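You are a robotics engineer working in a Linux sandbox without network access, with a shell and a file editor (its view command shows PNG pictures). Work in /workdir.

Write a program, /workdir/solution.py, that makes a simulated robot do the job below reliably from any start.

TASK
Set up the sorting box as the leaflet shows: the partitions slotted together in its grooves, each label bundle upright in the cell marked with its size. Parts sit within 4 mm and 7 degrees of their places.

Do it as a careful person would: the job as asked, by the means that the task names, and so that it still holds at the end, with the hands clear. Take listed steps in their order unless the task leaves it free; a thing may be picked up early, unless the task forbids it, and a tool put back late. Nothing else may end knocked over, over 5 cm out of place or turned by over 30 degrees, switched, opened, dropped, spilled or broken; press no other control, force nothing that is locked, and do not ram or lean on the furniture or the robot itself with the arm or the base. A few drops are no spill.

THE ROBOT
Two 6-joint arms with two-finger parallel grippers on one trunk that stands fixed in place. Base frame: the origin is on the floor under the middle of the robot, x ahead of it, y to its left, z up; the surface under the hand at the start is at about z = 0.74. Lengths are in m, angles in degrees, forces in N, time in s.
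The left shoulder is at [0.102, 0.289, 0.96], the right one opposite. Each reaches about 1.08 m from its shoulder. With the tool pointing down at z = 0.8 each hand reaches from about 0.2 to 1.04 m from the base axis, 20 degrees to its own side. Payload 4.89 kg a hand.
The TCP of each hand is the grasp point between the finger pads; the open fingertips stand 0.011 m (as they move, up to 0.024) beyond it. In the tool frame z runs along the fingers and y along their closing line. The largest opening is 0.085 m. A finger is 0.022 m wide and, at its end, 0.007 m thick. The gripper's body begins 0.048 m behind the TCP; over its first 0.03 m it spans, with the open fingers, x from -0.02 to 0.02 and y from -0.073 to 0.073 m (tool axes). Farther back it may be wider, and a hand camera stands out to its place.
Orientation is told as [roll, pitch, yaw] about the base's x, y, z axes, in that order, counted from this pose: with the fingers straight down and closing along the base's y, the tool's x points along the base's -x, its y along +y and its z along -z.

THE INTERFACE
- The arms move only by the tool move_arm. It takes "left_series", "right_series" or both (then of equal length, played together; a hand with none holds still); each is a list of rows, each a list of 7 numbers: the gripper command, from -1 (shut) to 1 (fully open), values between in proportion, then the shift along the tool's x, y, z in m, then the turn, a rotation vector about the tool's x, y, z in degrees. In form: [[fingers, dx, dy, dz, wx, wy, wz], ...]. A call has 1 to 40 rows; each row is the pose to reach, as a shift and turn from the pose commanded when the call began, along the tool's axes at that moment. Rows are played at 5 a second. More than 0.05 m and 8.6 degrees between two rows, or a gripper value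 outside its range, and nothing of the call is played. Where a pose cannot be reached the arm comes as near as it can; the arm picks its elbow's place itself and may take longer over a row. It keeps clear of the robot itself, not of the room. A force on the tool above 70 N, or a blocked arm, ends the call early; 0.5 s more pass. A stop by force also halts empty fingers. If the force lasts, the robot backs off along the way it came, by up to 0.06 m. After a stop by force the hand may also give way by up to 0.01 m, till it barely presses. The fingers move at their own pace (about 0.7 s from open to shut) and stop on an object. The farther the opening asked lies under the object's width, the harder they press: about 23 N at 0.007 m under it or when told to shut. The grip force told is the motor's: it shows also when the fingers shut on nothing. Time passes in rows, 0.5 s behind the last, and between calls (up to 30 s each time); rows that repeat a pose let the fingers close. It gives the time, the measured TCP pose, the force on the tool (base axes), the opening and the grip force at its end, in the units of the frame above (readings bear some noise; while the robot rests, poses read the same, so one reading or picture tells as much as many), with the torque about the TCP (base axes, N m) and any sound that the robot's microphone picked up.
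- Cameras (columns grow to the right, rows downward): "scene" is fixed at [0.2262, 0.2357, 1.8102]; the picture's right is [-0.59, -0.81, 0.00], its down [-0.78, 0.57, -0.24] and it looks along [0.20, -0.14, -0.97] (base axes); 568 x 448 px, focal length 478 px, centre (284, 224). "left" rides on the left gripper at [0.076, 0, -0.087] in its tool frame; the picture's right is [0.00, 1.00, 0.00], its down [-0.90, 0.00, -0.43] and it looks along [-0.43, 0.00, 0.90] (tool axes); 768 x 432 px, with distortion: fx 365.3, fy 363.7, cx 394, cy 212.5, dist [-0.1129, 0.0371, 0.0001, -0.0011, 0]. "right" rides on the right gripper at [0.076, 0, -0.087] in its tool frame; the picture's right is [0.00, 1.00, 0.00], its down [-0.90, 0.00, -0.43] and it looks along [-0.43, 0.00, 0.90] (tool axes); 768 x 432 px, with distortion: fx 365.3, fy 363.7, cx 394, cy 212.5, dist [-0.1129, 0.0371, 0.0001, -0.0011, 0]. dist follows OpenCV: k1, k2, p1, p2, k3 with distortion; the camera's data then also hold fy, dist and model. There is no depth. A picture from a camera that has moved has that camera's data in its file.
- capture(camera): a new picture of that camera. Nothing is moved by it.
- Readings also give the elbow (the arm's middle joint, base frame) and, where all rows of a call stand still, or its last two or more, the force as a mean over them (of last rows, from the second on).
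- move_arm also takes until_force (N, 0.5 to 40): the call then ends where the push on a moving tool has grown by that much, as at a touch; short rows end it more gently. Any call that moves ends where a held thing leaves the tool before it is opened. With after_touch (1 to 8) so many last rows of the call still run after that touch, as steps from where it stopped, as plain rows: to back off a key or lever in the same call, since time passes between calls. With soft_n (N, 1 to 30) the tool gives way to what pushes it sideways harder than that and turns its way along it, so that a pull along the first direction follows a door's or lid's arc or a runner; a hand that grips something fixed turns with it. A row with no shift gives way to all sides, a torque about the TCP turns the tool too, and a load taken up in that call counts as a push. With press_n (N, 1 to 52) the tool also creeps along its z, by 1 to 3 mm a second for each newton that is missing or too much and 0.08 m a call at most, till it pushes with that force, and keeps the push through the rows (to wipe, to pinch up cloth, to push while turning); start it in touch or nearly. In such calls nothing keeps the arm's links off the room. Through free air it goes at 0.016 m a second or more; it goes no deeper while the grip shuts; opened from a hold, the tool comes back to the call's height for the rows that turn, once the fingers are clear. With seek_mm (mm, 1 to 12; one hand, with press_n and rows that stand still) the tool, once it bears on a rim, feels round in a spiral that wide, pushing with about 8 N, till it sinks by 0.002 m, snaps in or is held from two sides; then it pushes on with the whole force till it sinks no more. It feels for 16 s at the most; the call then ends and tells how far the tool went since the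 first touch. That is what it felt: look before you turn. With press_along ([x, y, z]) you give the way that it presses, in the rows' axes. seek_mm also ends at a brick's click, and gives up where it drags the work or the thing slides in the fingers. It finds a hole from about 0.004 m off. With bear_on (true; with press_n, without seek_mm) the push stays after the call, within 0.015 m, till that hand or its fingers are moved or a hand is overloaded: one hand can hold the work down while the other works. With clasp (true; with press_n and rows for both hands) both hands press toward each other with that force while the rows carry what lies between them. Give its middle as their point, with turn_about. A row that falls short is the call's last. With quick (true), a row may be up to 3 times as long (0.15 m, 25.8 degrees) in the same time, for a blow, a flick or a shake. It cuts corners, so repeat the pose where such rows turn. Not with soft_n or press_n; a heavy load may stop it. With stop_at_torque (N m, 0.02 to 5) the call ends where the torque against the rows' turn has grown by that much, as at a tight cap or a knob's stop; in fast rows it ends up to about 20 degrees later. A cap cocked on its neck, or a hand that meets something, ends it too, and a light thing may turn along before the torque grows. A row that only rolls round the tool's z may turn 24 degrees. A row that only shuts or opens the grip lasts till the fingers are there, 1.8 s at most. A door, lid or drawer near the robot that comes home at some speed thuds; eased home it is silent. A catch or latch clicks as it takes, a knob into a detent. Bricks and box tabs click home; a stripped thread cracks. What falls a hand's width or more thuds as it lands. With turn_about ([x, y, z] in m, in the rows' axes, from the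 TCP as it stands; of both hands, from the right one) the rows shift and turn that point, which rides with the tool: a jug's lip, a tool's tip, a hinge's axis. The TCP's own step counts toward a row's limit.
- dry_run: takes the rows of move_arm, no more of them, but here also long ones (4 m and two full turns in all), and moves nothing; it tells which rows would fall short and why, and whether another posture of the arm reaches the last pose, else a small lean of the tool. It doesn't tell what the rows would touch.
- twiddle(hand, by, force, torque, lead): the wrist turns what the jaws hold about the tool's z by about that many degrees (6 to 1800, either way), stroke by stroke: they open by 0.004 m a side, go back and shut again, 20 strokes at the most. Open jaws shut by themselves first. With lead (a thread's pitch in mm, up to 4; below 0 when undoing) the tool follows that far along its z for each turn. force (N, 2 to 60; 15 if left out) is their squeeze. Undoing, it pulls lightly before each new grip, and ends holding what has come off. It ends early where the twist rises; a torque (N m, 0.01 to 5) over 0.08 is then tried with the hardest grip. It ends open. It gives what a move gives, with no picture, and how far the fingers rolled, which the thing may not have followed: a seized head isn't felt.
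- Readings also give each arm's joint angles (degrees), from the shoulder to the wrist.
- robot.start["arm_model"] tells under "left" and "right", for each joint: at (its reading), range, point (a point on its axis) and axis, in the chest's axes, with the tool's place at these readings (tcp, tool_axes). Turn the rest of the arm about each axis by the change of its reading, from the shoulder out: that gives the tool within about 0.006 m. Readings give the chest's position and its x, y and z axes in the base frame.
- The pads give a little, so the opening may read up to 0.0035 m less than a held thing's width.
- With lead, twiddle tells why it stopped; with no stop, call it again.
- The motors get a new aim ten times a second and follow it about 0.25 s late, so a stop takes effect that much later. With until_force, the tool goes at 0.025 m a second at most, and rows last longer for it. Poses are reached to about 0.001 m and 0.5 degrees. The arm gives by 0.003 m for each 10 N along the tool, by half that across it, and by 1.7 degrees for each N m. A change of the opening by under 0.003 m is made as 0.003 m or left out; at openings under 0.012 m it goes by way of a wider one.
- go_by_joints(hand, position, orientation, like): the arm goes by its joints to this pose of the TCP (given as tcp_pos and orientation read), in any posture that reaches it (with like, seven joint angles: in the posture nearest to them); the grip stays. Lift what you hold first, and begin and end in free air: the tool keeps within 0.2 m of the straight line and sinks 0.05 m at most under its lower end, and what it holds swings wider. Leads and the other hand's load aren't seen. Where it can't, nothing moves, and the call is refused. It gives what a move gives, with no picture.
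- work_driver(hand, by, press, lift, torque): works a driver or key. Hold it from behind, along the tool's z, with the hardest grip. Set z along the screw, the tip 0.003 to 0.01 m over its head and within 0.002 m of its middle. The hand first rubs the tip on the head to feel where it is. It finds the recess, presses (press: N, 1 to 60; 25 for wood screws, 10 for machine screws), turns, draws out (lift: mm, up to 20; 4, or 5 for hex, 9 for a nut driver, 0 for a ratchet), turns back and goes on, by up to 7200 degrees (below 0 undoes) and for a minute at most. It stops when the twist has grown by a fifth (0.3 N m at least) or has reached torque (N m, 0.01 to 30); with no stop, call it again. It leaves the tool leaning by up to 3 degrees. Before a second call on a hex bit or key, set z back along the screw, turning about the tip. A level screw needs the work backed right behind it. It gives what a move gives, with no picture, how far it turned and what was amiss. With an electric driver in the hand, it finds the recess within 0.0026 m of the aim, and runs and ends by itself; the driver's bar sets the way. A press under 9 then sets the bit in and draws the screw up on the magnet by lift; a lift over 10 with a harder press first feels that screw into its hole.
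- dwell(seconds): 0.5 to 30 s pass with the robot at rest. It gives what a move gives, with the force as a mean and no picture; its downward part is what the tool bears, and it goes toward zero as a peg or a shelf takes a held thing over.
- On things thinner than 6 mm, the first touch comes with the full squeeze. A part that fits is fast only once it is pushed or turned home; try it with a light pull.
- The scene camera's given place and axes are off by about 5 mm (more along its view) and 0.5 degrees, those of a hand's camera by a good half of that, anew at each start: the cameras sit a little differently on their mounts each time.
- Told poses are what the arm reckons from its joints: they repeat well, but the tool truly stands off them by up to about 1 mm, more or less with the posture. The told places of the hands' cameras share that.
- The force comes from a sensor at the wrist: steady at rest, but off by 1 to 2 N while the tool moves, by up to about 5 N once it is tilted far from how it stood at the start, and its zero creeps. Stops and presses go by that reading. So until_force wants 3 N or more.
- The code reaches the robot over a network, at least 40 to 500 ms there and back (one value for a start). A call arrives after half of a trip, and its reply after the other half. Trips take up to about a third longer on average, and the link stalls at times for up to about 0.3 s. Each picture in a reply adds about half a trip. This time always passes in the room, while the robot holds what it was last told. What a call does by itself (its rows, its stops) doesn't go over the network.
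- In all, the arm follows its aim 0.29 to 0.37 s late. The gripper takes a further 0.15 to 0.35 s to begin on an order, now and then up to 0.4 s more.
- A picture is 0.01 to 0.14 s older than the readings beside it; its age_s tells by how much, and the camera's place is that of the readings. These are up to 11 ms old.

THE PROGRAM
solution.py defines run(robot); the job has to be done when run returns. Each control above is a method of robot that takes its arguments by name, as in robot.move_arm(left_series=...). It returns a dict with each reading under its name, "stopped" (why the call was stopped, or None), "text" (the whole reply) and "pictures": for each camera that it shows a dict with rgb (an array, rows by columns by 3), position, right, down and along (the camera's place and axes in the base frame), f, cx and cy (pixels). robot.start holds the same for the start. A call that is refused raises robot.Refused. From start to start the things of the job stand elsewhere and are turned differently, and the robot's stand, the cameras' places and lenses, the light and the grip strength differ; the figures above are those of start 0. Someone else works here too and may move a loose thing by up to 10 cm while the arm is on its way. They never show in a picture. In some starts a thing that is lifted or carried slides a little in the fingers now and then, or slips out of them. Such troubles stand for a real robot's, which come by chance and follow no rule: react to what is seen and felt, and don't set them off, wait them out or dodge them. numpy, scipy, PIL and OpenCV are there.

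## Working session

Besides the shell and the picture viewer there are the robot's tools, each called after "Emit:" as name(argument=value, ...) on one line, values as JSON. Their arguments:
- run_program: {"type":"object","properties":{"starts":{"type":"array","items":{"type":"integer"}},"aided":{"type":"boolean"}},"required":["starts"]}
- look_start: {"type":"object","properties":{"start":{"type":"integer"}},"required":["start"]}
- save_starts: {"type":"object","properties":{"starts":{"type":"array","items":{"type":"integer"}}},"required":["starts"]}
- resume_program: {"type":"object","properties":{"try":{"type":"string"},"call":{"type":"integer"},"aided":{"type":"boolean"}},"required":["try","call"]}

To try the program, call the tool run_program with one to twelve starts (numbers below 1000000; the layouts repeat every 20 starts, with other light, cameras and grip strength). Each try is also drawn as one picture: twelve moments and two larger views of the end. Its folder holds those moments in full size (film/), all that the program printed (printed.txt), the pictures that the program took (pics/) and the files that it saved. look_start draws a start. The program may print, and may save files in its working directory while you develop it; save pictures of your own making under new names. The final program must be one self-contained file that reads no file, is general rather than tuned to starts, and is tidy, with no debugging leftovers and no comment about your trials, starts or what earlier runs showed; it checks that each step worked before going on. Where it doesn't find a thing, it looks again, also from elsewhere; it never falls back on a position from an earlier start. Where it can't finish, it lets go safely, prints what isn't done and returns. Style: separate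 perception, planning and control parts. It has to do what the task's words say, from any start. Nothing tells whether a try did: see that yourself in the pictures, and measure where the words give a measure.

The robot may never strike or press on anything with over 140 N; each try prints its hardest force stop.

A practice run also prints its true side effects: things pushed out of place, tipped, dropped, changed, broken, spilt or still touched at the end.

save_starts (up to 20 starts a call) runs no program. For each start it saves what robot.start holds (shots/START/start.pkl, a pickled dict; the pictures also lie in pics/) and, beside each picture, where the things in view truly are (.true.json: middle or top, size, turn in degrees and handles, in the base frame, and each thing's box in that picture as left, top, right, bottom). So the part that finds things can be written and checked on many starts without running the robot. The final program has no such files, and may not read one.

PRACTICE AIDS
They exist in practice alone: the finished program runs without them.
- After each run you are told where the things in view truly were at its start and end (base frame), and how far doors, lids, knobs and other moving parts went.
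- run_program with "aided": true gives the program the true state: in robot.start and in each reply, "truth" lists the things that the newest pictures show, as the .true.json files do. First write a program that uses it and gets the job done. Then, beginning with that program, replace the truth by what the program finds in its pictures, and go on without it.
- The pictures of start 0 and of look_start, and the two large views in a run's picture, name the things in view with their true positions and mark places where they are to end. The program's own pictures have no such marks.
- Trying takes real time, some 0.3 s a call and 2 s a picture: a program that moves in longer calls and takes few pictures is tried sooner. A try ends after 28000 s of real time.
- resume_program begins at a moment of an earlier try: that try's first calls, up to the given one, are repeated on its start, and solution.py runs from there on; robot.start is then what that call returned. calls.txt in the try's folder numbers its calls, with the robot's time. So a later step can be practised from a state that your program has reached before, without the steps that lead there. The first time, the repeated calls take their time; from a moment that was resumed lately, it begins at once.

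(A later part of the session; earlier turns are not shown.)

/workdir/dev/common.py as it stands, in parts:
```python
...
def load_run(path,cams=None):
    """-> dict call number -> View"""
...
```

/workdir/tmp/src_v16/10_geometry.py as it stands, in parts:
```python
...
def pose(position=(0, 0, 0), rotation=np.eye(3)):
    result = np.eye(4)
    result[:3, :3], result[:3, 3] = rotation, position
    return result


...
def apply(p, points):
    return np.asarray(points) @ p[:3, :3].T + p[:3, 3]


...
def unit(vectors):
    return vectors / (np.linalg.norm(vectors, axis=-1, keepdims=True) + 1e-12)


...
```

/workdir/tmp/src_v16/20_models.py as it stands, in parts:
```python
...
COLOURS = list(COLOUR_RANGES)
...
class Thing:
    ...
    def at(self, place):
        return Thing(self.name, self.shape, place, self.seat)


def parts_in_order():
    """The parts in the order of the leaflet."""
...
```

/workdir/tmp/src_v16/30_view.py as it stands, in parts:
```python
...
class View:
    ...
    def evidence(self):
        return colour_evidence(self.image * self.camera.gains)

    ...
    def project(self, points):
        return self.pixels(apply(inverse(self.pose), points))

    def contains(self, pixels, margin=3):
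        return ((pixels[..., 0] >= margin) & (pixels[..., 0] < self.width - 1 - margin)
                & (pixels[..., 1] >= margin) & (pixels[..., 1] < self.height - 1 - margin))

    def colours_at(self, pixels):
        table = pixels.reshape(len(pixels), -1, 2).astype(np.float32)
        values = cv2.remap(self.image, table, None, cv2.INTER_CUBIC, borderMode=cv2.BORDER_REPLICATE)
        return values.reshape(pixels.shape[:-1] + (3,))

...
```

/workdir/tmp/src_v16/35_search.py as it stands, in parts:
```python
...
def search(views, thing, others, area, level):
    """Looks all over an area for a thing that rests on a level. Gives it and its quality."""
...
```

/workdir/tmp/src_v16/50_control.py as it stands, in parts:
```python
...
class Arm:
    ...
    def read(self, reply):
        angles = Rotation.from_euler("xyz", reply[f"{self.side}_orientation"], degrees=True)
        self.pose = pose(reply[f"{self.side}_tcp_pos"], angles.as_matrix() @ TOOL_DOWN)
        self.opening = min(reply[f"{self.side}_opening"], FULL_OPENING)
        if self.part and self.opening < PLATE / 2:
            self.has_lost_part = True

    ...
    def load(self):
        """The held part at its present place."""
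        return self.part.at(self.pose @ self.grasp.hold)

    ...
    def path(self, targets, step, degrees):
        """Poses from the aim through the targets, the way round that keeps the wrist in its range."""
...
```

View /workdir/runs/034_start357/dbg_015_stock.jpg

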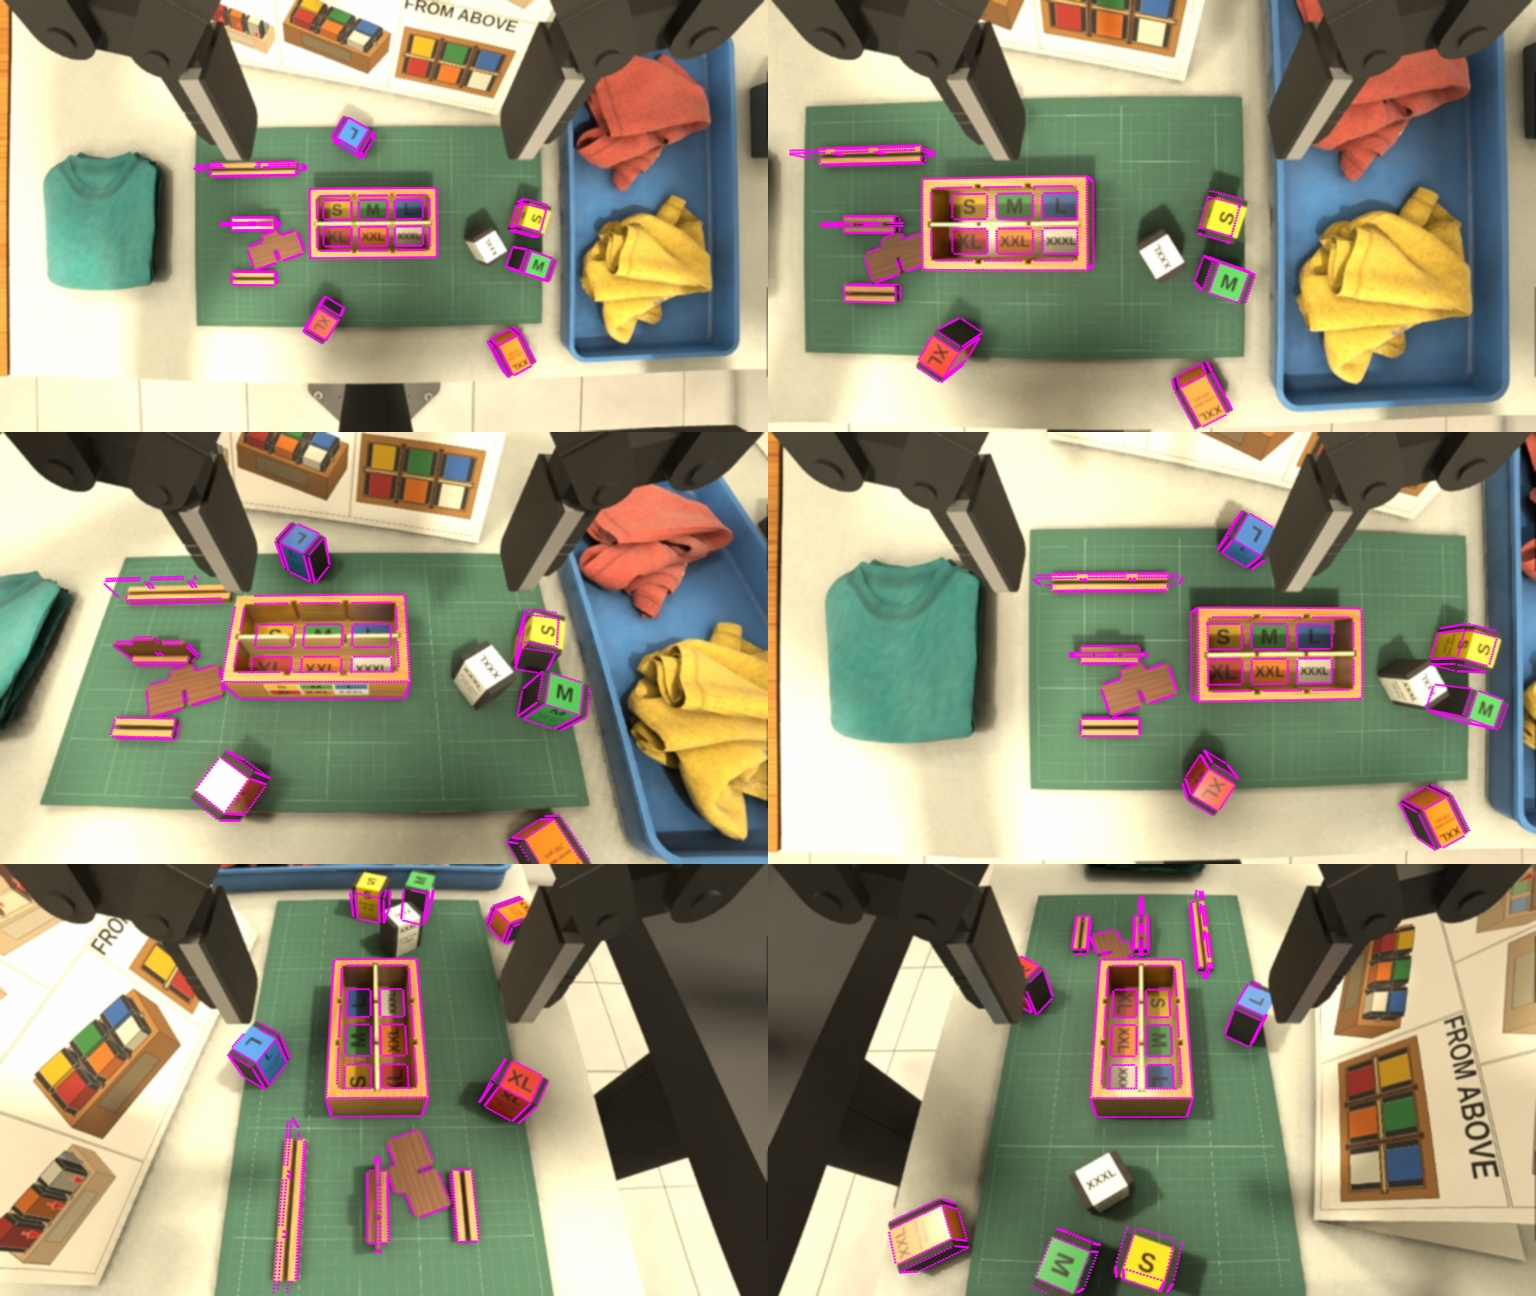

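```bash
cd /workdir && cat src/30_view.py; grep -vE "#[0-9]+ " runs/034_start357/log.txt | sed -E 's/ +/ /g' | cut -c1-170 | sed -n 1,30p; cat dev/common.py; ls dev
```

```text
# ======================================================================================
# Perception
# ======================================================================================

PERFECT, SURE, FAIR, LIKELY, POSSIBLE = 0.95, 0.8, 0.7, 0.6, 0.45    # qualities of a fit
FIRM, ARM_SLACK, MOUNT_SLACK = spread(1e-4, 1e-5), spread(0.25, 0.03), spread(3, 0.3)


class Camera:
    """A hand camera: how it truly sits on its mount and how it tints the picture."""

    def __init__(self):
        self.fix = np.eye(4)
        self.gains = None


def white_balance(image):
    """Gains that make the table and the leaflet grey, at a standard brightness."""
    pixels = image[::4, ::4].reshape(-1, 3)
    gains = np.ones(3, np.float32)
    for tint in (0.35, 0.2, 0.12):
        balanced = pixels * gains
        grey = (balanced.min(1) > (1 - tint) * balanced.max(1)) & (pixels.max(1) < 250)
        grey &= pixels.mean(1) > 0.55 * np.percentile(pixels.mean(1), 95)
        if grey.sum() > 200:
            level = np.median(pixels[grey], axis=0)
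            gains = level.mean() / level * np.clip(165 / level.mean(), 0.7, 1.5) ** 0.5
    return gains.astype(np.float32)


def colour_evidence(image):
    """For each pixel and colour, from 100 (surely that colour) to -100 (surely not)."""
    hue, saturation, value = cv2.split(cv2.cvtColor(image, cv2.COLOR_RGB2HSV))
    hue = (hue + 60) % 360 - 60
    brightness, noise = np.log(value + 1), 2 / (value + 1)
    glare = 0.03 * np.clip((value - 165) / 40, 0, 1)    # bright spots lose red: they pale and turn yellow
    layers = []
    for hues, saturations, values in COLOUR_RANGES.values():
        excess = np.maximum.reduce([
            np.maximum(hues[0] - hue, hue - hues[1] - 120 * glare / (saturation + 0.01)) / (4 + 60 * noise),
            (np.maximum(saturations[0] - glare - saturation, saturation - saturations[1]) - noise) / 0.06,
            np.maximum(np.log(values[0] + 1) - brightness, brightness - np.log(values[1] + 1)) / 0.2])
        layers.append((100 - 100 * np.clip(excess, 0, 2)).astype(np.int8))
    return np.stack(layers, -1)


class View:
    """One picture with its place; hands are the grippers that may hide things in it."""

    def __init__(self, picture, camera, hands):
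        axes = np.column_stack([picture["right"], picture["down"], picture["along"]])
        self.told = pose(picture["position"], Rotation.from_matrix(axes).as_matrix())
        self.camera, self.hands = camera, hands
        self.pose = self.told @ camera.fix
        self.focal = np.array([picture["f"], picture.get("fy", picture["f"])], np.float32)
        self.centre = np.array([picture["cx"], picture["cy"]], np.float32)
        self.distortion = [float(k) for k in picture.get("dist", np.zeros(5))]
        self.height, self.width = picture["rgb"].shape[:2]
        self.image = cv2.GaussianBlur(picture["rgb"].astype(np.float32), (0, 0), 0.8)
        if camera.gains is None:
            camera.gains = white_balance(self.image)

    def evidence(self):
        return colour_evidence(self.image * self.camera.gains)

    def rays(self):
        """The lines of sight through every fourth pixel, at depth 1 in the camera's axes."""
        pixels = grid([(1.5, 1.5), (self.width, self.height)], 4).transpose(1, 0, 2)
        flat = cv2.undistortPoints(((pixels - self.centre) / self.focal).reshape(-1, 1, 2), np.eye(3),
                                   np.array(self.distortion)).reshape(pixels.shape)
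        return np.dstack([flat, np.ones(pixels.shape[:2])])

    def depth_map(self, solids):
        """Depth of some solids at every fourth pixel."""
        targets = apply(self.pose, self.rays)
        depth = np.full(targets.shape[:2], np.inf)
        for solid in solids:
            depth = np.minimum(depth, first_hit(*solid, self.eye, targets, 0.5 * MM))
        return depth

    @property
    def eye(self):
        return self.pose[:3, 3]

    def pixels(self, local):
        """Pixels of points given in the camera's axes; far outside for what it cannot see."""
        k1, k2, p1, p2, k3 = self.distortion
        depth = np.maximum(local[..., 2], 1e-3)
        x, y = local[..., 0] / depth, local[..., 1] / depth
        r2 = np.minimum(x * x + y * y, 3)
        radial = 1 + r2 * (k1 + r2 * (k2 + r2 * k3))
        bent = np.stack([x * radial + 2 * p1 * x * y + p2 * (r2 + 2 * x * x),
                         y * radial + 2 * p2 * x * y + p1 * (r2 + 2 * y * y)], -1)
        return np.where((r2 < 3)[..., None], bent * self.focal + self.centre, -1000)

    def project(self, points):
        return self.pixels(apply(inverse(self.pose), points))

    def contains(self, pixels, margin=3):
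        return ((pixels[..., 0] >= margin) & (pixels[..., 0] < self.width - 1 - margin)
                & (pixels[..., 1] >= margin) & (pixels[..., 1] < self.height - 1 - margin))

    def colours_at(self, pixels):
        table = pixels.reshape(len(pixels), -1, 2).astype(np.float32)
        values = cv2.remap(self.image, table, None, cv2.INTER_CUBIC, borderMode=cv2.BORDER_REPLICATE)
        return values.reshape(pixels.shape[:-1] + (3,))

    def sees(self, thing, points, others):
        """Which of the thing's points lie in the picture with nothing in front of them."""
        seen = self.contains(self.project(points))
        seen &= first_hit(*thing.solid, self.eye, points, -0.45 * MM) > 1
        length = np.linalg.norm(points - self.eye, axis=1)
        for solid in self.hands + [other.solid for other in others]:
            seen &= (1 - first_hit(*solid, self.eye, points, 1 * MM)) * length < 2 * MM
        return seen


def edge_pixels(view, points, tangents):
    """Where edges are expected in the picture, with the directions along and across them."""
    pixels = view.project(points)
    along = unit(view.project(points + tangents * MM) - pixels)
    return pixels, along, along[:, ::-1] * (1, -1)


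def find_edges(view, points, tangents, reach):
    """Looks across each expected edge for the true one. Gives its pixel, normal and contrast."""
    pixels, along, across = edge_pixels(view, points, tangents)
    steps = np.arange(-reach - 1, reach + 1.1, 0.5)
    probes = (pixels[:, None, None] + steps[:, None, None] * across[:, None, None]
              + np.array([-1.5, 0, 1.5])[:, None] * along[:, None, None])
    profile = view.colours_at(probes).mean(2)
    slope, steps = np.linalg.norm(profile[:, 2:] - profile[:, :-2], axis=-1), steps[1:-1]
    inner = slope[:, 1:-1]
    peaks = (inner >= slope[:, :-2]) & (inner > slope[:, 2:])
    merit = peaks * np.sqrt(inner) * np.exp(-0.5 * (steps[1:-1] / reach) ** 2)
    rows, best = np.arange(len(points)), merit.argmax(1)
    a, b, c = (slope[rows, best + k] for k in range(3))
    offset = steps[best + 1] + 0.25 * np.clip((a - c) / (a - 2 * b + c - 1e-9), -1, 1)
    return pixels + offset[:, None] * across, across, b * peaks[rows, best]


def visible_edges(view, thing, others):
    points = apply(thing.pose, thing.shape.edge_points)
    seen = view.sees(thing, points, [other for other in others if other is not thing])
    return seen, points[seen], thing.shape.edge_tangents[seen] @ thing.pose[:3, :3].T


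def align(view, thing, others):
    """Turns a view that may be many pixels off, so that a thing's edges fall on strong ones."""
    pixels, _, across = edge_pixels(view, *visible_edges(view, thing, others)[1:])
    if len(pixels):
        shifts = np.array(list(itertools.product(np.arange(-24, 25, 1.5), repeat=2)))
        moved = pixels + shifts[:, None]
        contrast = np.linalg.norm(view.colours_at(moved + across) - view.colours_at(moved - across), axis=-1)
        x, y = shifts[np.minimum(contrast, 25).mean(1).argmax()] / view.focal
        view.pose = view.pose @ from_twist(np.array([0, 0, 0, y, -x, 0]))


def refine(views, priors, others=(), reaches=(4, 3, 2, 2), slack=FIRM, mount_slack=FIRM):
    """Moves things until their edges lie on those in the pictures.

    priors maps each thing to the spread by which it may leave its pose, in its own axes. With
    slack each view may give a little as well, and with mount_slack the camera on its mount.
    """
    things, camera = list(priors), views[0].camera
    spreads = np.hstack([*priors.values(), *[slack] * len(views), mount_slack])
    state = np.zeros((len(spreads) // 6, 6))
    starts, mount = [thing.pose for thing in things], camera.fix
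    offsets = [inverse(view.told @ view.camera.fix) @ view.pose if slack is FIRM else np.eye(4)
               for view in views]

    def settle():
        for thing, start, twist in zip(things, starts, state):
            thing.pose = start @ from_twist(twist)
        camera.fix = mount @ from_twist(state[-1])
        for view, offset, twist in zip(views, offsets, state[len(things):]):
            view.pose = view.told @ view.camera.fix @ offset @ from_twist(twist)

    for reach in reaches:
        matches = []
        for (i, thing), (j, view) in itertools.product(enumerate(things), enumerate(views)):
            seen, points, tangents = visible_edges(view, thing, [*things, *others])
            if len(points):
                matches.append((i, j, thing.shape.edge_points[seen],
                                *find_edges(view, points, tangents, reach)))
        for _ in range(3):
            settle()
            normal, pull = np.diag(spreads ** -2.0), -state.ravel() / spreads ** 2
            for i, j, local, found, across, contrast in matches:
                view, points = views[j], apply(things[i].pose, local)
                error = ((view.project(points) - found) * across).sum(1)
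                slope = np.stack([((view.project(points + d * 1e-5) - found) * across).sum(1) - error
                                  for d in (X, Y, Z)], 1) / 1e-5
                jacobian = np.zeros((len(points), len(state), 6))
                for k, frame, sign in ((i, things[i].pose, 1), (len(things) + j, view.pose, -1),
                                       (-1, view.pose, -1)):
                    direction = slope @ frame[:3, :3]
                    lever = apply(inverse(frame), points)
                    jacobian[:, k] = sign * np.hstack([direction, np.cross(lever, direction)])
                jacobian = jacobian.reshape(len(points), -1)
                scale = max(0.25 * reach, np.median(np.abs(error)))
                weight = np.clip((contrast - 1.5) / 8, 0, 1) / (1 + (error / scale) ** 2)
                normal += jacobian.T @ (jacobian * weight[:, None])
                pull -= jacobian.T @ (error * weight)
            scaled = np.linalg.solve(normal * np.outer(spreads, spreads), pull * spreads)
            state += (scaled * spreads).reshape(-1, 6)
        settle()


def edge_support(views, thing, others=()):
    """The share of the thing's visible edge points that the pictures bear out, and their number."""
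    hits = []
    for view in views:
        _, points, tangents = visible_edges(view, thing, others)
        if len(points):
            found, _, contrast = find_edges(view, points, tangents, 2)
            hits += list((np.linalg.norm(found - view.project(points), axis=1) < 1.2) & (contrast > 2.5))
    return (np.mean(hits) if hits else 0.0), len(hits)


 8.0 search box q1.07 [481.1 5.2 747.7] [ -0. 0.2 -89.8]
 8.0 follow box q1.07 [ 0. 0. -0.] [-0. 0. 0.]
 35.2 calibrate True fix [ 2.6 -0.8 -2. ] [-0.1 -0.2 0.2] box [481.2 5.7 748.7] [ 0.1 0. -90. ] (np.float64(0.9836606987658613), 5753)
 35.2 follow bundle S q0.04 [-1. 1.1 1.2] [1.7 1.9 1. ]
 35.2 follow bundle M q-0.07 [-0.9 1.7 -0.1] [1.7 2.7 0.3]
 35.2 follow bundle L q0.04 [1.4 1.4 0.4] [ 2. -2.8 0.2]
 35.2 follow bundle XL q0.03 [-1.5 -1.4 1.2] [-3.8 1.7 0.2]
 35.2 follow bundle XXL q0.08 [ 0.3 -1.2 -0.4] [-1.9 3.1 0.2]
 35.2 follow bundle XXXL q0.04 [ 1.3 -1. 0.6] [-1.6 -1.8 0.8]
 35.2 follow long partition q0.00 [-0.7 3.4 -2.6] [ 1. -1.3 0.1]
 35.2 follow left cross partition q0.00 [-0.4 0.2 -1.9] [-1.9 -2.2 3.3]
 35.2 follow right cross partition q-0.07 [ 1.1 -0.8 -1.5] [-0.1 -2.2 -2.1]
 35.2 search bundle S q0.44 [ 485.8 -201.6 772.1] [-11.2 1.6 -17.8]
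 35.2 search bundle M q0.82 [ 425.3 -205.3 771.9] [ 0.1 -0.3 70.6]
 35.2 search bundle L q0.89 [594.3 29.7 772.5] [-0.5 -0.2 59.4]
 35.2 search bundle XL q0.78 [354.1 69.7 772.6] [ -0.1 0. 147.6]
 35.2 search bundle XXL q0.58 [ 299. -187.2 753.7] [54.1 89.2 88.6]
 35.2 search bundle XXXL q0.30 [178.3 9.6 767.2] [-31.2 81.1 91.1]
 35.2 search long partition q0.51 [556.3 169. 749.2] [-0.1 -0.1 90. ]
 35.2 search long partition q0.76 [556.8 181. 746.4] [-6.2 -3.2 89.4]
 35.2 search left cross partition q0.87 [405.9 168.7 749.5] [ 0.1 0.2 90. ]
 35.2 search right cross partition q0.83 [481. 168.9 749.6] [-0. -0. 90.]
 35.2 stock dbg1 missing ['bundle S', 'bundle XXXL']
 80.2 follow box q1.08 [-0.1 -0.3 0. ] [-0. 0. 0.]
 80.2 calibrate True fix [-0.9 -0.9 -5.2] [ 0.2 0.3 -0.1] box [480.9 5.9 748.7] [ 0.1 0. -90. ] (np.float64(0.8818342151675485), 567)
 80.2 > fetch long partition
 80.2 > look_at long partition
 96.0 follow long partition q0.80 [1.9 4.2 2.8] [-0.6 -4.6 1.3]
 96.0 track long partition False seated False [176.2 -72.5 19.1] [174.1 -0.8 -3. ] dbg2
 96.0 > look_round long partition
import sys,glob,pickle,time,os
os.chdir('/workdir')
exec(''.join(open(f).read() for f in sorted(glob.glob('/workdir/src/[0-9]*.py'))),globals())
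np.set_printoptions(precision=2,suppress=True,linewidth=200)
DOWN_=np.diag([-1.,1,-1])
def toolpose(d,side='left'): return pose(d[side+'_tcp_pos'],Rotation.from_euler('xyz',d[side+'_orientation'],degrees=True).as_matrix()@DOWN_)
def load_survey(path,cam=None):
    S=pickle.load(open(path,'rb')); cam=cam or Camera()
    views=[View(d['pic'],cam,[(toolpose(d),gripper_blocks(min(d['left_opening'],0.085)))]) for d in S]
    T={}
    for d in S:
        for t in d['truth']:
            if 'centre' in t and 'yaw' in t: T[(t['name'],tuple(np.round(t['centre'],2)))]=t
    return views,list(T.values()),cam
def draw(view,things,scale=2,others=(),crop=None):
    im=cv2.resize(np.clip(view.image,0,255).astype(np.uint8)[:,:,::-1],None,fx=scale,fy=scale,interpolation=cv2.INTER_CUBIC)
    for t in things:
        if t.pose is None: continue
        seen,p,_=visible_edges(view,t,[o for o in [*things,*others] if o.pose is not None])
        for u in view.project(p): cv2.circle(im,tuple(np.round(((u+0.5)*scale-0.5)*16).astype(int)),int(12),(255,0,255),-1,cv2.LINE_AA,4)
    return im[::-1,::-1].copy()
import json
def load_run(path,cams=None):
    """-> dict call number -> View"""
    cams=cams or {'left':Camera(),'right':Camera()}; out={}
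    class Lazy(dict):
        def __missing__(s,n):
            c=caps[n]; f=sorted((g[:-5] for g in glob.glob(path+'/pics/*.json') if '/000_' not in g and 'true' not in g),key=lambda g:int(g.split('/')[-1].split('_')[0]))[list(caps).index(n)]
            pic=json.load(open(f+'.json')); pic['rgb']=cv2.imread(f+'.png')[:,:,::-1]
            s[n]=View(pic,cams[c['side']],[(p,gripper_blocks(o)) for p,o in c['hands']]); s[n].tool=c['hands'][0][0]; return s[n]
    caps={c['n']:c for c in pickle.load(open(path+'/caps.pkl','rb'))}
    return Lazy(),list(caps),cams
def tw(p):
    t=to_twist(p); return "%s %s"%(t[:3]*1e3,np.degrees(t[3:]))
base.py
build.sh
cal0.py
cmp.py
common.py
crop.py
crop2.py
debug.py
drops.py
ed.py
ends.py
entries.sh
faces.py
faces2.py
faces3.py
kin.py
lg.sh
mont.py
offs.py
par.sh
reachmap.py
show.py
t1.py
t10.py
t11.py
t12.py
t13.py
t14.py
t15.py
t16.py
t17.py
t18.py
t19.py
t2.py
t20.py
t21.py
t22.py
t23.py
t24.py
t25.py
t26.py
t27.py
t28.py
t29.py
t3.py
t30.py
t31.py
t32.py
t33.py
t34.py
t35.py
t36.py
t37.py
t38.py
t39.py
t4.py
t40.py
t5.py
t6.py
t7.py
t8.py
t9.py
unused.py
vis.py
```

```bash
cd /workdir && cat > dev/t41.py <<'EOF'
exec(open('/workdir/dev/common.py').read())
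import re
rows=[]
for d in sorted(glob.glob('runs/0[23]*_start*')):
    if not os.path.exists(d+'/fits.pkl') or not os.path.exists(d+'/log.txt'): continue
    try: F=pickle.load(open(d+'/fits.pkl','rb'))
    except Exception as e: continue
    if not F: continue
    g=F[0]['views'][0][3]
    fs=sorted((g_ for g_ in glob.glob(d+'/pics/*_left.png') if '/000_' not in g_))
    im=cv2.imread(fs[0])[:,:,::-1]
    clip=(im.max(2)>=250).mean()
    L=open(d+'/log.txt').read().split('\n')
    st=[l for l in L if ' stock ' in l]
    qs=[]
    for l in L:
        if ' stock ' in l: break
        m=re.search(r'search (bundle \w+) q([-\d.]+)',l)
        if m: qs.append(float(m.group(2)))
    print(d[5:], g, 'clip %.2f'%clip, 'minq %.2f'%(min(qs) if qs else -1), st[0].split('missing')[1] if st else '')
EOF
OMP_NUM_THREADS=1 python dev/t41.py | sort -k1,1 -u | awk '{print}' | sort -t' ' -k7,7 | head -150
```

```text
020_start83 [0.9  0.95 1.04] clip 0.00 minq 0.97  []
020_start87 [1.04 1.06 1.1 ] clip 0.00 minq 0.84  []
021_start87 [1.04 1.06 1.1 ] clip 0.00 minq 0.86  []
025_start244 [0.9  0.93 0.95] clip 0.00 minq 0.48  []
028_start332 [0.9  0.91 0.93] clip 0.00 minq 0.85  []
031_start340 [0.9  0.95 1.03] clip 0.00 minq 0.47  []
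032_start348 [0.97 1.06 1.2 ] clip 0.00 minq 0.93  []
020_start85 [0.88 0.9  0.97] clip 0.01 minq 0.83  []
025_start258 [0.9  0.89 0.93] clip 0.02 minq 0.97  []
024_start222 [0.9  0.92 0.98] clip 0.03 minq 0.78  []
025_start222 [0.9  0.92 0.98] clip 0.03 minq 0.78  []
032_start350 [0.87 0.9  0.97] clip 0.05 minq 0.84  []
032_start344 [0.89 0.9  0.93] clip 0.07 minq 0.55  []
033_start344 [0.89 0.9  0.93] clip 0.07 minq 0.55  []
034_start358 [0.85 0.9  0.95] clip 0.11 minq 0.84  []
022_start104 [1.   1.05 1.1 ] clip 0.00 minq 0.93  []
023_start104 [1.   1.05 1.1 ] clip 0.00 minq 0.94  []
027_start317 [0.97 1.   1.1 ] clip 0.00 minq 0.93  []
020_start82 [0.92 1.   1.14] clip 0.00 minq 0.82  []
020_start93 [0.92 0.95 1.  ] clip 0.03 minq 0.96  []
021_start82 [0.92 1.   1.14] clip 0.00 minq 0.83  []
021_start93 [0.92 0.95 1.  ] clip 0.03 minq 0.95  []
022_start107 [0.97 1.   1.06] clip 0.00 minq 0.87  []
022_start108 [0.94 1.   1.14] clip 0.00 minq 0.83  []
024_start231 [1.02 1.   1.04] clip 0.00 minq 0.92  []
026_start265 [0.97 1.   1.08] clip 0.00 minq 0.95  []
026_start266 [1.   1.03 1.08] clip 0.00 minq 0.90  []
026_start268 [0.85 0.89 1.  ] clip 0.08 minq 0.47  []
026_start274 [1.   0.97 0.99] clip 0.00 minq 0.85  []
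028_start320 [0.93 0.93 1.  ] clip 0.00 minq 0.82  []
029_start342 [0.95 1.   1.03] clip 0.00 minq 0.88  []
034_start342 [0.95 1.   1.03] clip 0.00 minq 0.88  []
020_start80 [0.99 1.03 1.11] clip 0.00 minq 0.81  []
020_start88 [0.86 0.94 1.04] clip 0.05 minq 0.57  []
020_start89 [0.94 0.94 0.97] clip 0.00 minq 0.88  []
020_start91 [0.96 0.97 1.07] clip 0.00 minq 0.82  []
020_start95 [0.86 0.91 1.02] clip 0.01 minq 0.89  []
020_start96 [0.91 0.96 1.01] clip 0.00 minq 0.88  []
020_start97 [0.94 0.97 1.02] clip 0.00 minq 0.83  []
021_start83 [0.91 0.95 1.04] clip 0.00 minq 0.96  []
021_start88 [0.86 0.94 1.04] clip 0.05 minq 0.92  []
021_start95 [0.86 0.91 1.02] clip 0.01 minq 0.90  []
022_start100 [0.86 0.92 1.01] clip 0.02 minq 0.79  []
022_start101 [0.85 0.93 1.07] clip 0.04 minq 0.87  []
022_start102 [0.97 0.98 1.01] clip 0.00 minq 0.89  []
022_start103 [0.92 0.98 1.07] clip 0.00 minq 0.99  []
022_start105 [0.91 0.92 0.99] clip 0.00 minq 0.90  []
022_start106 [0.99 0.99 1.05] clip 0.00 minq 0.84  []
022_start109 [0.89 0.99 1.12] clip 0.00 minq 0.97  []
023_start100 [0.86 0.92 1.01] clip 0.02 minq 0.81  []
023_start103 [0.92 0.98 1.06] clip 0.00 minq 0.94  []
023_start201 [0.86 0.93 1.04] clip 0.03 minq 0.51  []
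023_start206 [0.92 0.92 0.99] clip 0.00 minq 0.88  []
023_start212 [0.91 0.91 0.89] clip 0.01 minq 0.82  []
023_start215 [0.99 1.07 1.18] clip 0.00 minq 0.95  []
023_start217 [0.87 0.91 1.01] clip 0.02 minq 0.90  []
024_start225 [0.86 0.92 1.01] clip 0.20 minq 0.74  []
024_start227 [0.93 0.97 1.03] clip 0.00 minq 0.91  []
024_start228 [0.98 1.01 1.11] clip 0.00 minq 0.92  []
024_start229 [0.88 0.93 1.01] clip 0.00 minq 0.92  []
024_start230 [0.92 0.95 1.03] clip 0.00 minq 0.96  []
024_start233 [1.02 0.99 0.98] clip 0.00 minq 0.91  []
024_start234 [0.85 0.91 0.98] clip 0.03 minq 0.90  []
024_start236 [0.98 0.99 1.04] clip 0.00 minq 0.92  []
025_start227 [0.93 0.97 1.02] clip 0.00 minq 0.91  []
025_start233 [1.02 0.99 0.98] clip 0.00 minq 0.92  []
025_start240 [0.99 0.97 1.01] clip 0.00 minq 0.91  []
025_start243 [1.02 1.01 1.04] clip 0.00 minq 0.89  []
025_start257 [1.03 1.08 1.12] clip 0.00 minq 0.92  []
026_start261 [1.06 1.12 1.22] clip 0.00 minq 0.46  []
026_start269 [0.94 0.95 0.97] clip 0.00 minq 0.90  []
026_start270 [0.99 1.04 1.11] clip 0.00 minq 0.96  []
026_start271 [0.94 0.95 1.02] clip 0.01 minq 0.93  []
026_start272 [1.05 1.05 1.07] clip 0.00 minq 0.93  []
026_start279 [0.96 1.01 1.11] clip 0.00 minq 0.92  []
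027_start302 [0.91 0.97 1.04] clip 0.00 minq 0.76  []
027_start303 [0.91 0.94 0.99] clip 0.00 minq 0.86  []
027_start304 [0.93 0.98 1.07] clip 0.00 minq 0.48  []
027_start306 [0.85 0.89 0.97] clip 0.06 minq 0.70  []
027_start307 [1.03 1.02 1.06] clip 0.00 minq 0.81  []
027_start309 [0.91 0.96 1.06] clip 0.00 minq 0.98  []
027_start311 [0.95 0.96 1.03] clip 0.00 minq 0.94  []
027_start313 [1.01 1.04 1.06] clip 0.00 minq 0.95  []
027_start315 [0.94 1.02 1.18] clip 0.00 minq 0.91  []
027_start316 [0.95 0.97 1.02] clip 0.00 minq 0.91  []
027_start318 [0.95 0.98 1.07] clip 0.00 minq 0.98  []
028_start313 [1.01 1.04 1.06] clip 0.00 minq 0.95  []
028_start318 [0.94 0.98 1.07] clip 0.00 minq 0.95  []
028_start321 [0.99 1.02 1.03] clip 0.00 minq 0.94  []
028_start325 [1.08 1.08 1.13] clip 0.00 minq 0.92  []
028_start328 [0.95 0.99 1.09] clip 0.00 minq 0.95  []
028_start330 [0.97 0.99 1.07] clip 0.00 minq 0.92  []
028_start334 [0.93 1.03 1.14] clip 0.00 minq 0.93  []
028_start339 [0.88 0.91 0.98] clip 0.03 minq 0.87  []
029_start325 [1.08 1.08 1.13] clip 0.00 minq 0.92  []
029_start340 [0.86 0.91 0.98] clip 0.05 minq 0.43  ['bundle XXXL']
029_start341 [1.06 1.04 1.11] clip 0.00 minq 0.42  ['bundle XXXL']
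029_start343 [0.83 0.86 0.95] clip 0.31 minq 0.69  []
029_start344 [0.89 0.91 0.93] clip 0.07 minq 0.86  []
029_start346 [1.01 1.01 1.05] clip 0.00 minq 0.96  []
029_start347 [0.97 1.01 1.07] clip 0.00 minq 0.87  []
030_start344 [0.91 0.93 0.96] clip 0.04 minq 0.84  []
032_start325 [1.08 1.08 1.13] clip 0.00 minq 0.93  []
032_start340 [0.86 0.91 0.98] clip 0.05 minq 0.87  []
032_start349 [0.88 0.95 1.06] clip 0.01 minq 0.92  []
032_start351 [0.95 0.98 1.06] clip 0.00 minq 0.94  []
032_start352 [0.89 0.94 1.03] clip 0.00 minq 0.94  []
032_start353 [0.88 1.04 1.19] clip 0.00 minq 0.91  []
032_start354 [0.86 0.93 1.07] clip 0.14 minq 0.81  []
034_start345 [0.88 0.94 1.04] clip 0.01 minq 0.93  []
034_start355 [0.93 0.91 0.95] clip 0.00 minq 0.92  []
034_start356 [0.97 1.02 1.16] clip 0.00 minq 0.91  []
034_start357 [0.82 0.89 1.08] clip 0.18 minq 0.30  ['bundle S', 'bundle XXXL']
034_start359 [0.98 1.02 1.14] clip 0.00 minq 0.93  []
034_start361 [0.86 0.89 1.01] clip 0.09 minq 0.90  []
034_start363 [0.93 0.89 0.91] clip 0.00 minq 0.37  ['bundle XXXL']
034_start366 [0.88 0.93 1.04] clip 0.00 minq 0.84  []
```

```bash
cd /workdir && cat dev/par.sh dev/show.py; ls dev/t2*.py; cat > dev/t42.py <<'EOF'
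exec(open('/workdir/dev/common.py').read())
run=sys.argv[1]; t=float(sys.argv[2])
V,ns,cams=load_run(run); F=pickle.load(open(run+'/fits.pkl','rb'))
P={p.name:p for p in parts_in_order()}
for f in F:
    if abs(f['t']-t)<0.2 and f['name'] in sys.argv[3].split(',') and f['kind']==sys.argv[4] and not f['racked']:
        th=P[f['name']].at(f['found']); print(f['name'],f['q'])
        for n,p,h,g in f['views']:
            v=V[n]; v.pose=p; v.camera.gains=g
            pts=apply(th.pose,th.shape.spots); nn=th.shape.spot_normals@th.pose[:3,:3].T
            ok=((nn*unit(v.eye-pts)).sum(1)>0.3)
            px=v.project(pts); ok&=v.contains(px)
            for nor in np.unique(th.shape.spot_normals,axis=0):
              for c in np.unique(th.shape.spot_colours):
                s=ok&(th.shape.spot_normals@nor>0.9)&(th.shape.spot_colours==c)
                if s.sum():
                    raw=np.median(v.colours_at(px[s]),0); hsv=cv2.cvtColor((raw*g).astype(np.float32)[None,None],cv2.COLOR_RGB2HSV)[0,0]
                    e=v.evidence[(px[s][:,1]+.5).astype(int),(px[s][:,0]+.5).astype(int),c].mean()
                    print('  ',n,nor,COLOURS[c],raw.round(),hsv,round(e))
        break
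EOF
OMP_NUM_THREADS=1 python dev/t42.py runs/034_start357 410.7 "long partition" follow;  OMP_NUM_THREADS=1 python dev/t42.py runs/034_start357 410.7 "bundle S" search
```

```text
#!/bin/bash
export OMP_NUM_THREADS=1 OPENBLAS_NUM_THREADS=1
k=$1; f=$2; shift 2
python dev/t15.py $k "$f" 0 2 "$@" > tmp/o0.txt 2>&1 & python dev/t15.py $k "$f" 1 2 "$@" > tmp/o1.txt 2>&1; wait; sort -k1,1 -k2,2n tmp/o0.txt tmp/o1.txt
# show.py pklprefix out run@t ... : first views of fallen cases with the fit from the pickles
__name__='x'
exec(open('/workdir/dev/crop.py').read())
P={}
for g in glob.glob(sys.argv[1]+'*.pkl'): P.update(pickle.load(open(g,'rb')))
rows=[]; half=tuple(map(int,os.environ.get('HALF','150,100').split(','))); n=int(os.environ.get('N',3))
for a in sys.argv[3:]:
    run_,t=a.split('@'); t=float(t); F,build=load_fits('runs/'+run_)
    f=[f for f in F if abs(f['t']-t)<0.06 and f['name']!='box'and (f['kind']=='fallen' or os.environ.get('ANY'))][-1]
    views,thing,old,others=build(f); th=old.at(P.get((run_,t),old.pose)); ims=[]
    for v in (views*2)[:n]:
        c=np.round(v.project(old.middle)).astype(int); x0,y0=c-half; sc=1380/n/(2*half[0])
        M=np.float32([[sc,0,-(x0-0.5)*sc-0.5],[0,sc,-(y0-0.5)*sc-0.5]])
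        im=cv2.warpAffine(np.clip(v.image*1.25,0,255).astype(np.uint8)[:,:,::-1].copy(),M,(int(1380/n),int(2*half[1]*sc)),flags=cv2.INTER_CUBIC)
        _,p,_=visible_edges(v,th,others)
        for u in v.project(p): cv2.circle(im,tuple(np.round((M@np.r_[u,1])*16).astype(int)),12,(255,255,0),-1,cv2.LINE_AA,4)
        ims.append(im[::-1,::-1])
    rows.append(np.hstack(ims))
cv2.imwrite(sys.argv[2],np.vstack(rows))
dev/t2.py
dev/t20.py
dev/t21.py
dev/t22.py
dev/t23.py
dev/t24.py
dev/t25.py
dev/t26.py
dev/t27.py
dev/t28.py
dev/t29.py
long partition 0.37903814893391385
   151 [0. 0. 1.] pale wood [251. 246. 182.] [ 91.81   0.1  218.28] -40
   153 [0. 0. 1.] pale wood [254. 253. 198.] [135.14   0.06 224.2 ] -90
   155 [-0. -1. -0.] pale wood [178. 133.  79.] [ 31.44   0.42 147.13] 50
   155 [0. 0. 1.] pale wood [253. 252. 187.] [101.04   0.1  223.85] -76
   157 [0. 0. 1.] pale wood [254. 252. 180.] [ 88.24   0.13 223.47] -75
   159 [0. 0. 1.] pale wood [252. 244. 168.] [ 74.78   0.16 216.36] -4
   162 [0. 0. 1.] pale wood [254. 250. 178.] [ 84.7    0.14 222.33] -86
bundle S 0.47987576548664646
   151 [0. 0. 1.] yellow [235. 220.  77.] [ 61.03   0.57 195.57] 6
   151 [0. 0. 1.] black [100.  87.  58.] [42.94  0.24 82.42] -34
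   153 [0. 0. 1.] yellow [247. 238.  69.] [ 63.32   0.65 211.24] 3
   153 [0. 0. 1.] black [92. 81. 65.] [17.8   0.08 76.17] 16
   155 [-1. -0. -0.] black [52. 47. 37.] [33.65  0.07 42.98] 83
   155 [0. 0. 1.] yellow [222. 200.  70.] [ 56.98   0.59 183.22] -15
   155 [0. 0. 1.] black [97. 91. 68.] [60.46  0.09 80.4 ] -62
   157 [0. 0. 1.] yellow [224. 198.  69.] [ 55.41   0.6  184.45] 18
   157 [0. 0. 1.] black [96. 84. 65.] [29.74  0.11 79.24] -10
   157 [0. 1. 0.] yellow [146. 112.  19.] [ 47.49   0.83 119.97] 100
   157 [0. 1. 0.] black [49. 43. 29.] [43.21  0.21 40.26] 88
   159 [0. 0. 1.] yellow [212. 186.  52.] [ 54.91   0.68 174.83] 24
   159 [0. 0. 1.] black [91. 80. 54.] [47.25  0.21 74.84] -27
   159 [0. 1. 0.] yellow [134. 102.  21.] [ 46.38   0.8  110.28] 98
   159 [0. 1. 0.] black [49. 43. 28.] [47.26  0.24 40.32] -7
   162 [0. 0. 1.] yellow [254. 232.  56.] [ 58.65   0.71 209.61] 24
   162 [0. 0. 1.] black [82. 73. 62.] [316.12   0.04  67.47] 21
```

```bash
cd /workdir && grep -vE "#[0-9]+ " runs/034_start355/log.txt | sed -E 's/ +/ /g' | grep -v "follow\|search bundle" | cut -c1-150 | sed -n 6,50p; cat dev/t38.py
```

```text
 31.3 stock dbg1 missing []
 73.8 calibrate True fix [ 0.9 2.4 -4.4] [0. 0.1 0. ] box [431.7 5. 748.6] [ 0.2 -0.1 -90. ] (np.float64(0.8628884826325411), 547)
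 73.8 > fetch long partition
 73.8 > look_at long partition
 88.7 track long partition True seated False [162.8 -74.9 -12.4] [ 0.1 -0.1 -0. ] dbg2
 88.7 plan left long partition ('grasp', '[ 0. 0. 44.4] [180. 0. 0.]', 3, 23, 'cost 3.2', False)
 88.7 > pick left long partition
 103.5 > insert
 107.4 MISHAP the long partition has slipped from the grasp
 107.4 > recover
 109.6 > look_round long partition
 127.5 search_fallen long partition q1.03 [475.1 108.6 750.5] [50.4 54.8 82.9] dbg3
 127.5 > fetch long partition
 127.5 > look_at long partition
 149.4 track long partition True seated False [103.9 -43.1 -10.1] [68.9 3. 4.1] dbg4
 149.4 plan left long partition None
 155.7 plan right long partition None
 155.7 > look_at bundle XXL
 182.4 track bundle XXL True seated False [ 6.1 108.1 -12.5] [ 0.3 0.1 -25.1] dbg5
 182.4 > pick left bundle XXL
 196.0 > set_down left
 212.9 > fetch long partition
 212.9 > look_at long partition
 223.0 track long partition True seated False [104. -42.9 -10.3] [69.6 3.2 3.9] dbg6
 223.0 plan left long partition None
 230.6 plan right long partition None
 230.6 > look_at bundle S
 262.9 track bundle S True seated False [-98. 106.1 -13.3] [ 0.3 -0.1 -27.1] dbg7
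 262.9 > pick left bundle S
 274.6 > set_down left
 290.9 > fetch long partition
 290.9 > look_at long partition
 296.9 track long partition True seated False [103.9 -42.7 -10.2] [69.4 3.2 3.9] dbg8
 296.9 plan left long partition None
 304.5 plan right long partition None
 304.5 MISHAP there is no room to take the long partition
 304.5 > recover
 327.0 > survey
 350.3 stock dbg9 missing []
 350.3 > fetch long partition
 350.3 > look_at long partition
 365.8 track long partition True seated False [103.4 -42.7 -9.5] [69.7 3. 4.1] dbg10
 365.8 plan left long partition None
 372.4 plan right long partition None
 372.4 MISHAP there is no room to take the long partition
# candidate grasps at a recorded state: t38.py run t
import os; os.environ['NOMAIN']='1'
exec(open('/workdir/dev/t17.py').read())
run_,T=sys.argv[1],float(sys.argv[2])
for t,sc,part,load in scenes(run_):
    if abs(t-T)>15: continue
    load(); print(t,tw(part.pose),'level',sc.level*1e3,'low',apply(part.pose,part.shape.corners)[:,2].min()*1e3)
    for h in sc.holders: print('holder',tw(inverse(h.pose)@part.pose))
    for side in ('right','left'):
        P=Planner(sc,side,lambda t:True,collections.defaultdict(list))
        fits=[f for f in (P.fit(part,g) for g in fallen_partition_grasps(part)) if f]
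        print(side,len(fits))
        for g in sorted(fits,key=lambda f:f.cost)[:14]:
            tool=part.pose@inverse(g.hold); tip=apply(inverse(g.hold),Z*fingertip(g.width))
            print('  w%d/%d c%.1f tip%s lean%d closing slope %.0f low %.1f sink %d free %s'%(g.width*1e3+.5,g.opening*1e3+.5,g.cost,np.round(tip*1e3,1).tolist(),angle_between(tool[:3,2],-Z),90-angle_between(tool[:3,1],Z),(lowest_point(tool,g.width)-sc.level)*1e3,g.sink*1e3,leaves_top_free(part,g)))
```

View /workdir/runs/034_start355/dbg_003_fallen.jpg

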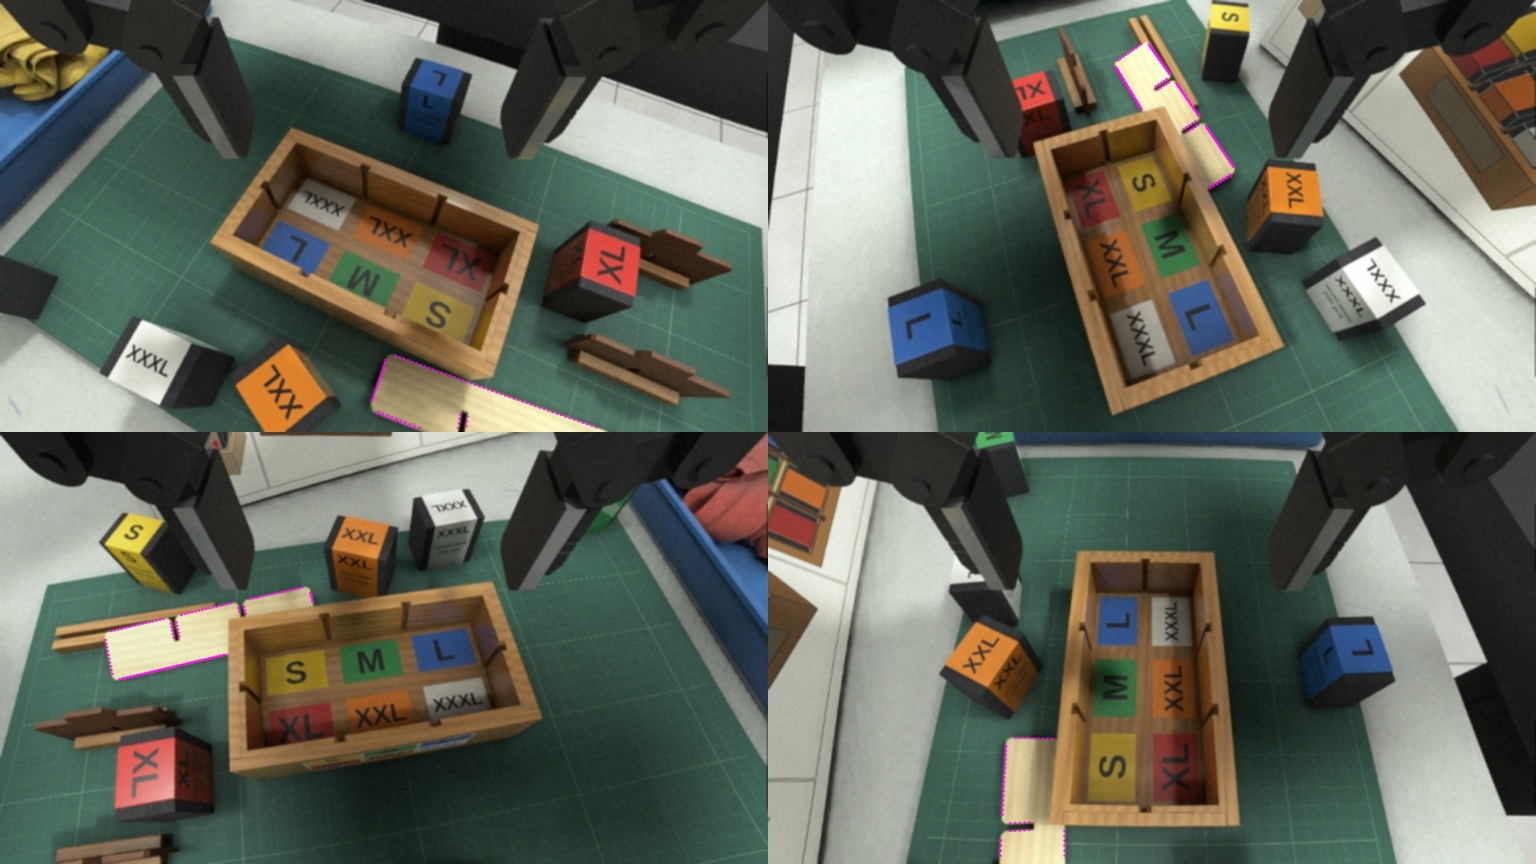

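```bash
cd /workdir && cat dev/t17.py dev/cmp.py; OMP_NUM_THREADS=1 python dev/t38.py runs/034_start355 296.9 | head -40
```

```text
# planner on the recorded states of fallen partitions: t17.py i n runs...
__name__='x'
exec(open('/workdir/dev/common.py').read())
def scenes(run_):
    V,ns,cams=load_run(run_); last=None
    for st in pickle.load(open(run_+'/states.pkl','rb')):
        sc=Scene(); sc.box.pose=st['box']
        for p,q in zip(sc.parts,st['parts']): p.pose=q
        sc.holders=[Thing('holder',HOLDERS[LONG if l else CROSS],p) for l,p in st['holders']]
        part=[p for p in sc.parts if p.name==st['part']][0]
        key=(part.name,part.middle)
        if last and last[0]==key[0] and np.linalg.norm(last[1]-key[1])<0.004: continue
        last=key
        def load(st=st,sc=sc):
            for n,p,h,g in st['overview']:
                v=V[n]; v.pose=p; v.hands=h; v.camera.gains=g; sc.overview.append(v)
        yield st['t'],sc,part,load
def desc(part,m):
    if not m: return None
    g=m.grasp; tool=part.pose@inverse(g.hold); tip=apply(inverse(g.hold),Z*fingertip(g.width))
    return 'w%d/%d c%.1f tip%s lean%d%s'%(round(g.width*1e3),round(g.opening*1e3),g.cost,np.round(tip*1e3).astype(int).tolist(),angle_between(tool[:3,2],-Z),' rest' if m.rest is not None else '')
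if 'NOMAIN' not in os.environ:
  k=0
  for run_ in sys.argv[3:]:
    for t,sc,part,load in scenes(run_):
        if part.is_bundle or any(gap(h.pose,part.pose)[0]<0.005 for h in sc.holders): continue
        k+=1
        if k%int(sys.argv[2])!=int(sys.argv[1]): continue
        load(); t0=time.time(); P={s:Planner(sc,s,lambda t:True,collections.defaultdict(list)) for s in ('left','right')}
        l=P['left'].move(part); r=P['right'].move(part)
        a=(not r or r.grasp.cost>6) and not l and (P['left'].move_aside(part) or P['right'].move_aside(part))
        print(run_[5:8]+run_[14:],'%.0f'%t,part.name[:5],np.round((part.middle-sc.box.pose[:3,3])*1e3).astype(int).tolist(),'up',np.round(part.pose[2,:3],1).tolist(),'L',desc(part,l),'R',desc(part,r),'A',desc(part,a),'%.0fs'%(time.time()-t0),flush=True)
import re,sys
def rd(p):
    d={}
    for k in '01':
        for l in open(p+k+'.txt'):
            w=l.split(); d[w[0],w[1]]=l.strip()
    return d
a,b=rd(sys.argv[1]),rd(sys.argv[2]); print(len(a),len(b))
for k in sorted(a):
    if k not in b: continue
    f=lambda l: re.sub(r' \d+s$','',l[l.index(' L '):]).replace(' L None','').replace(' A None','').replace(' R None','').replace(', ',',')
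    if f(a[k])!=f(b[k]): print(*k,a[k].split()[2],'|',f(a[k]),'->',f(b[k]))
```

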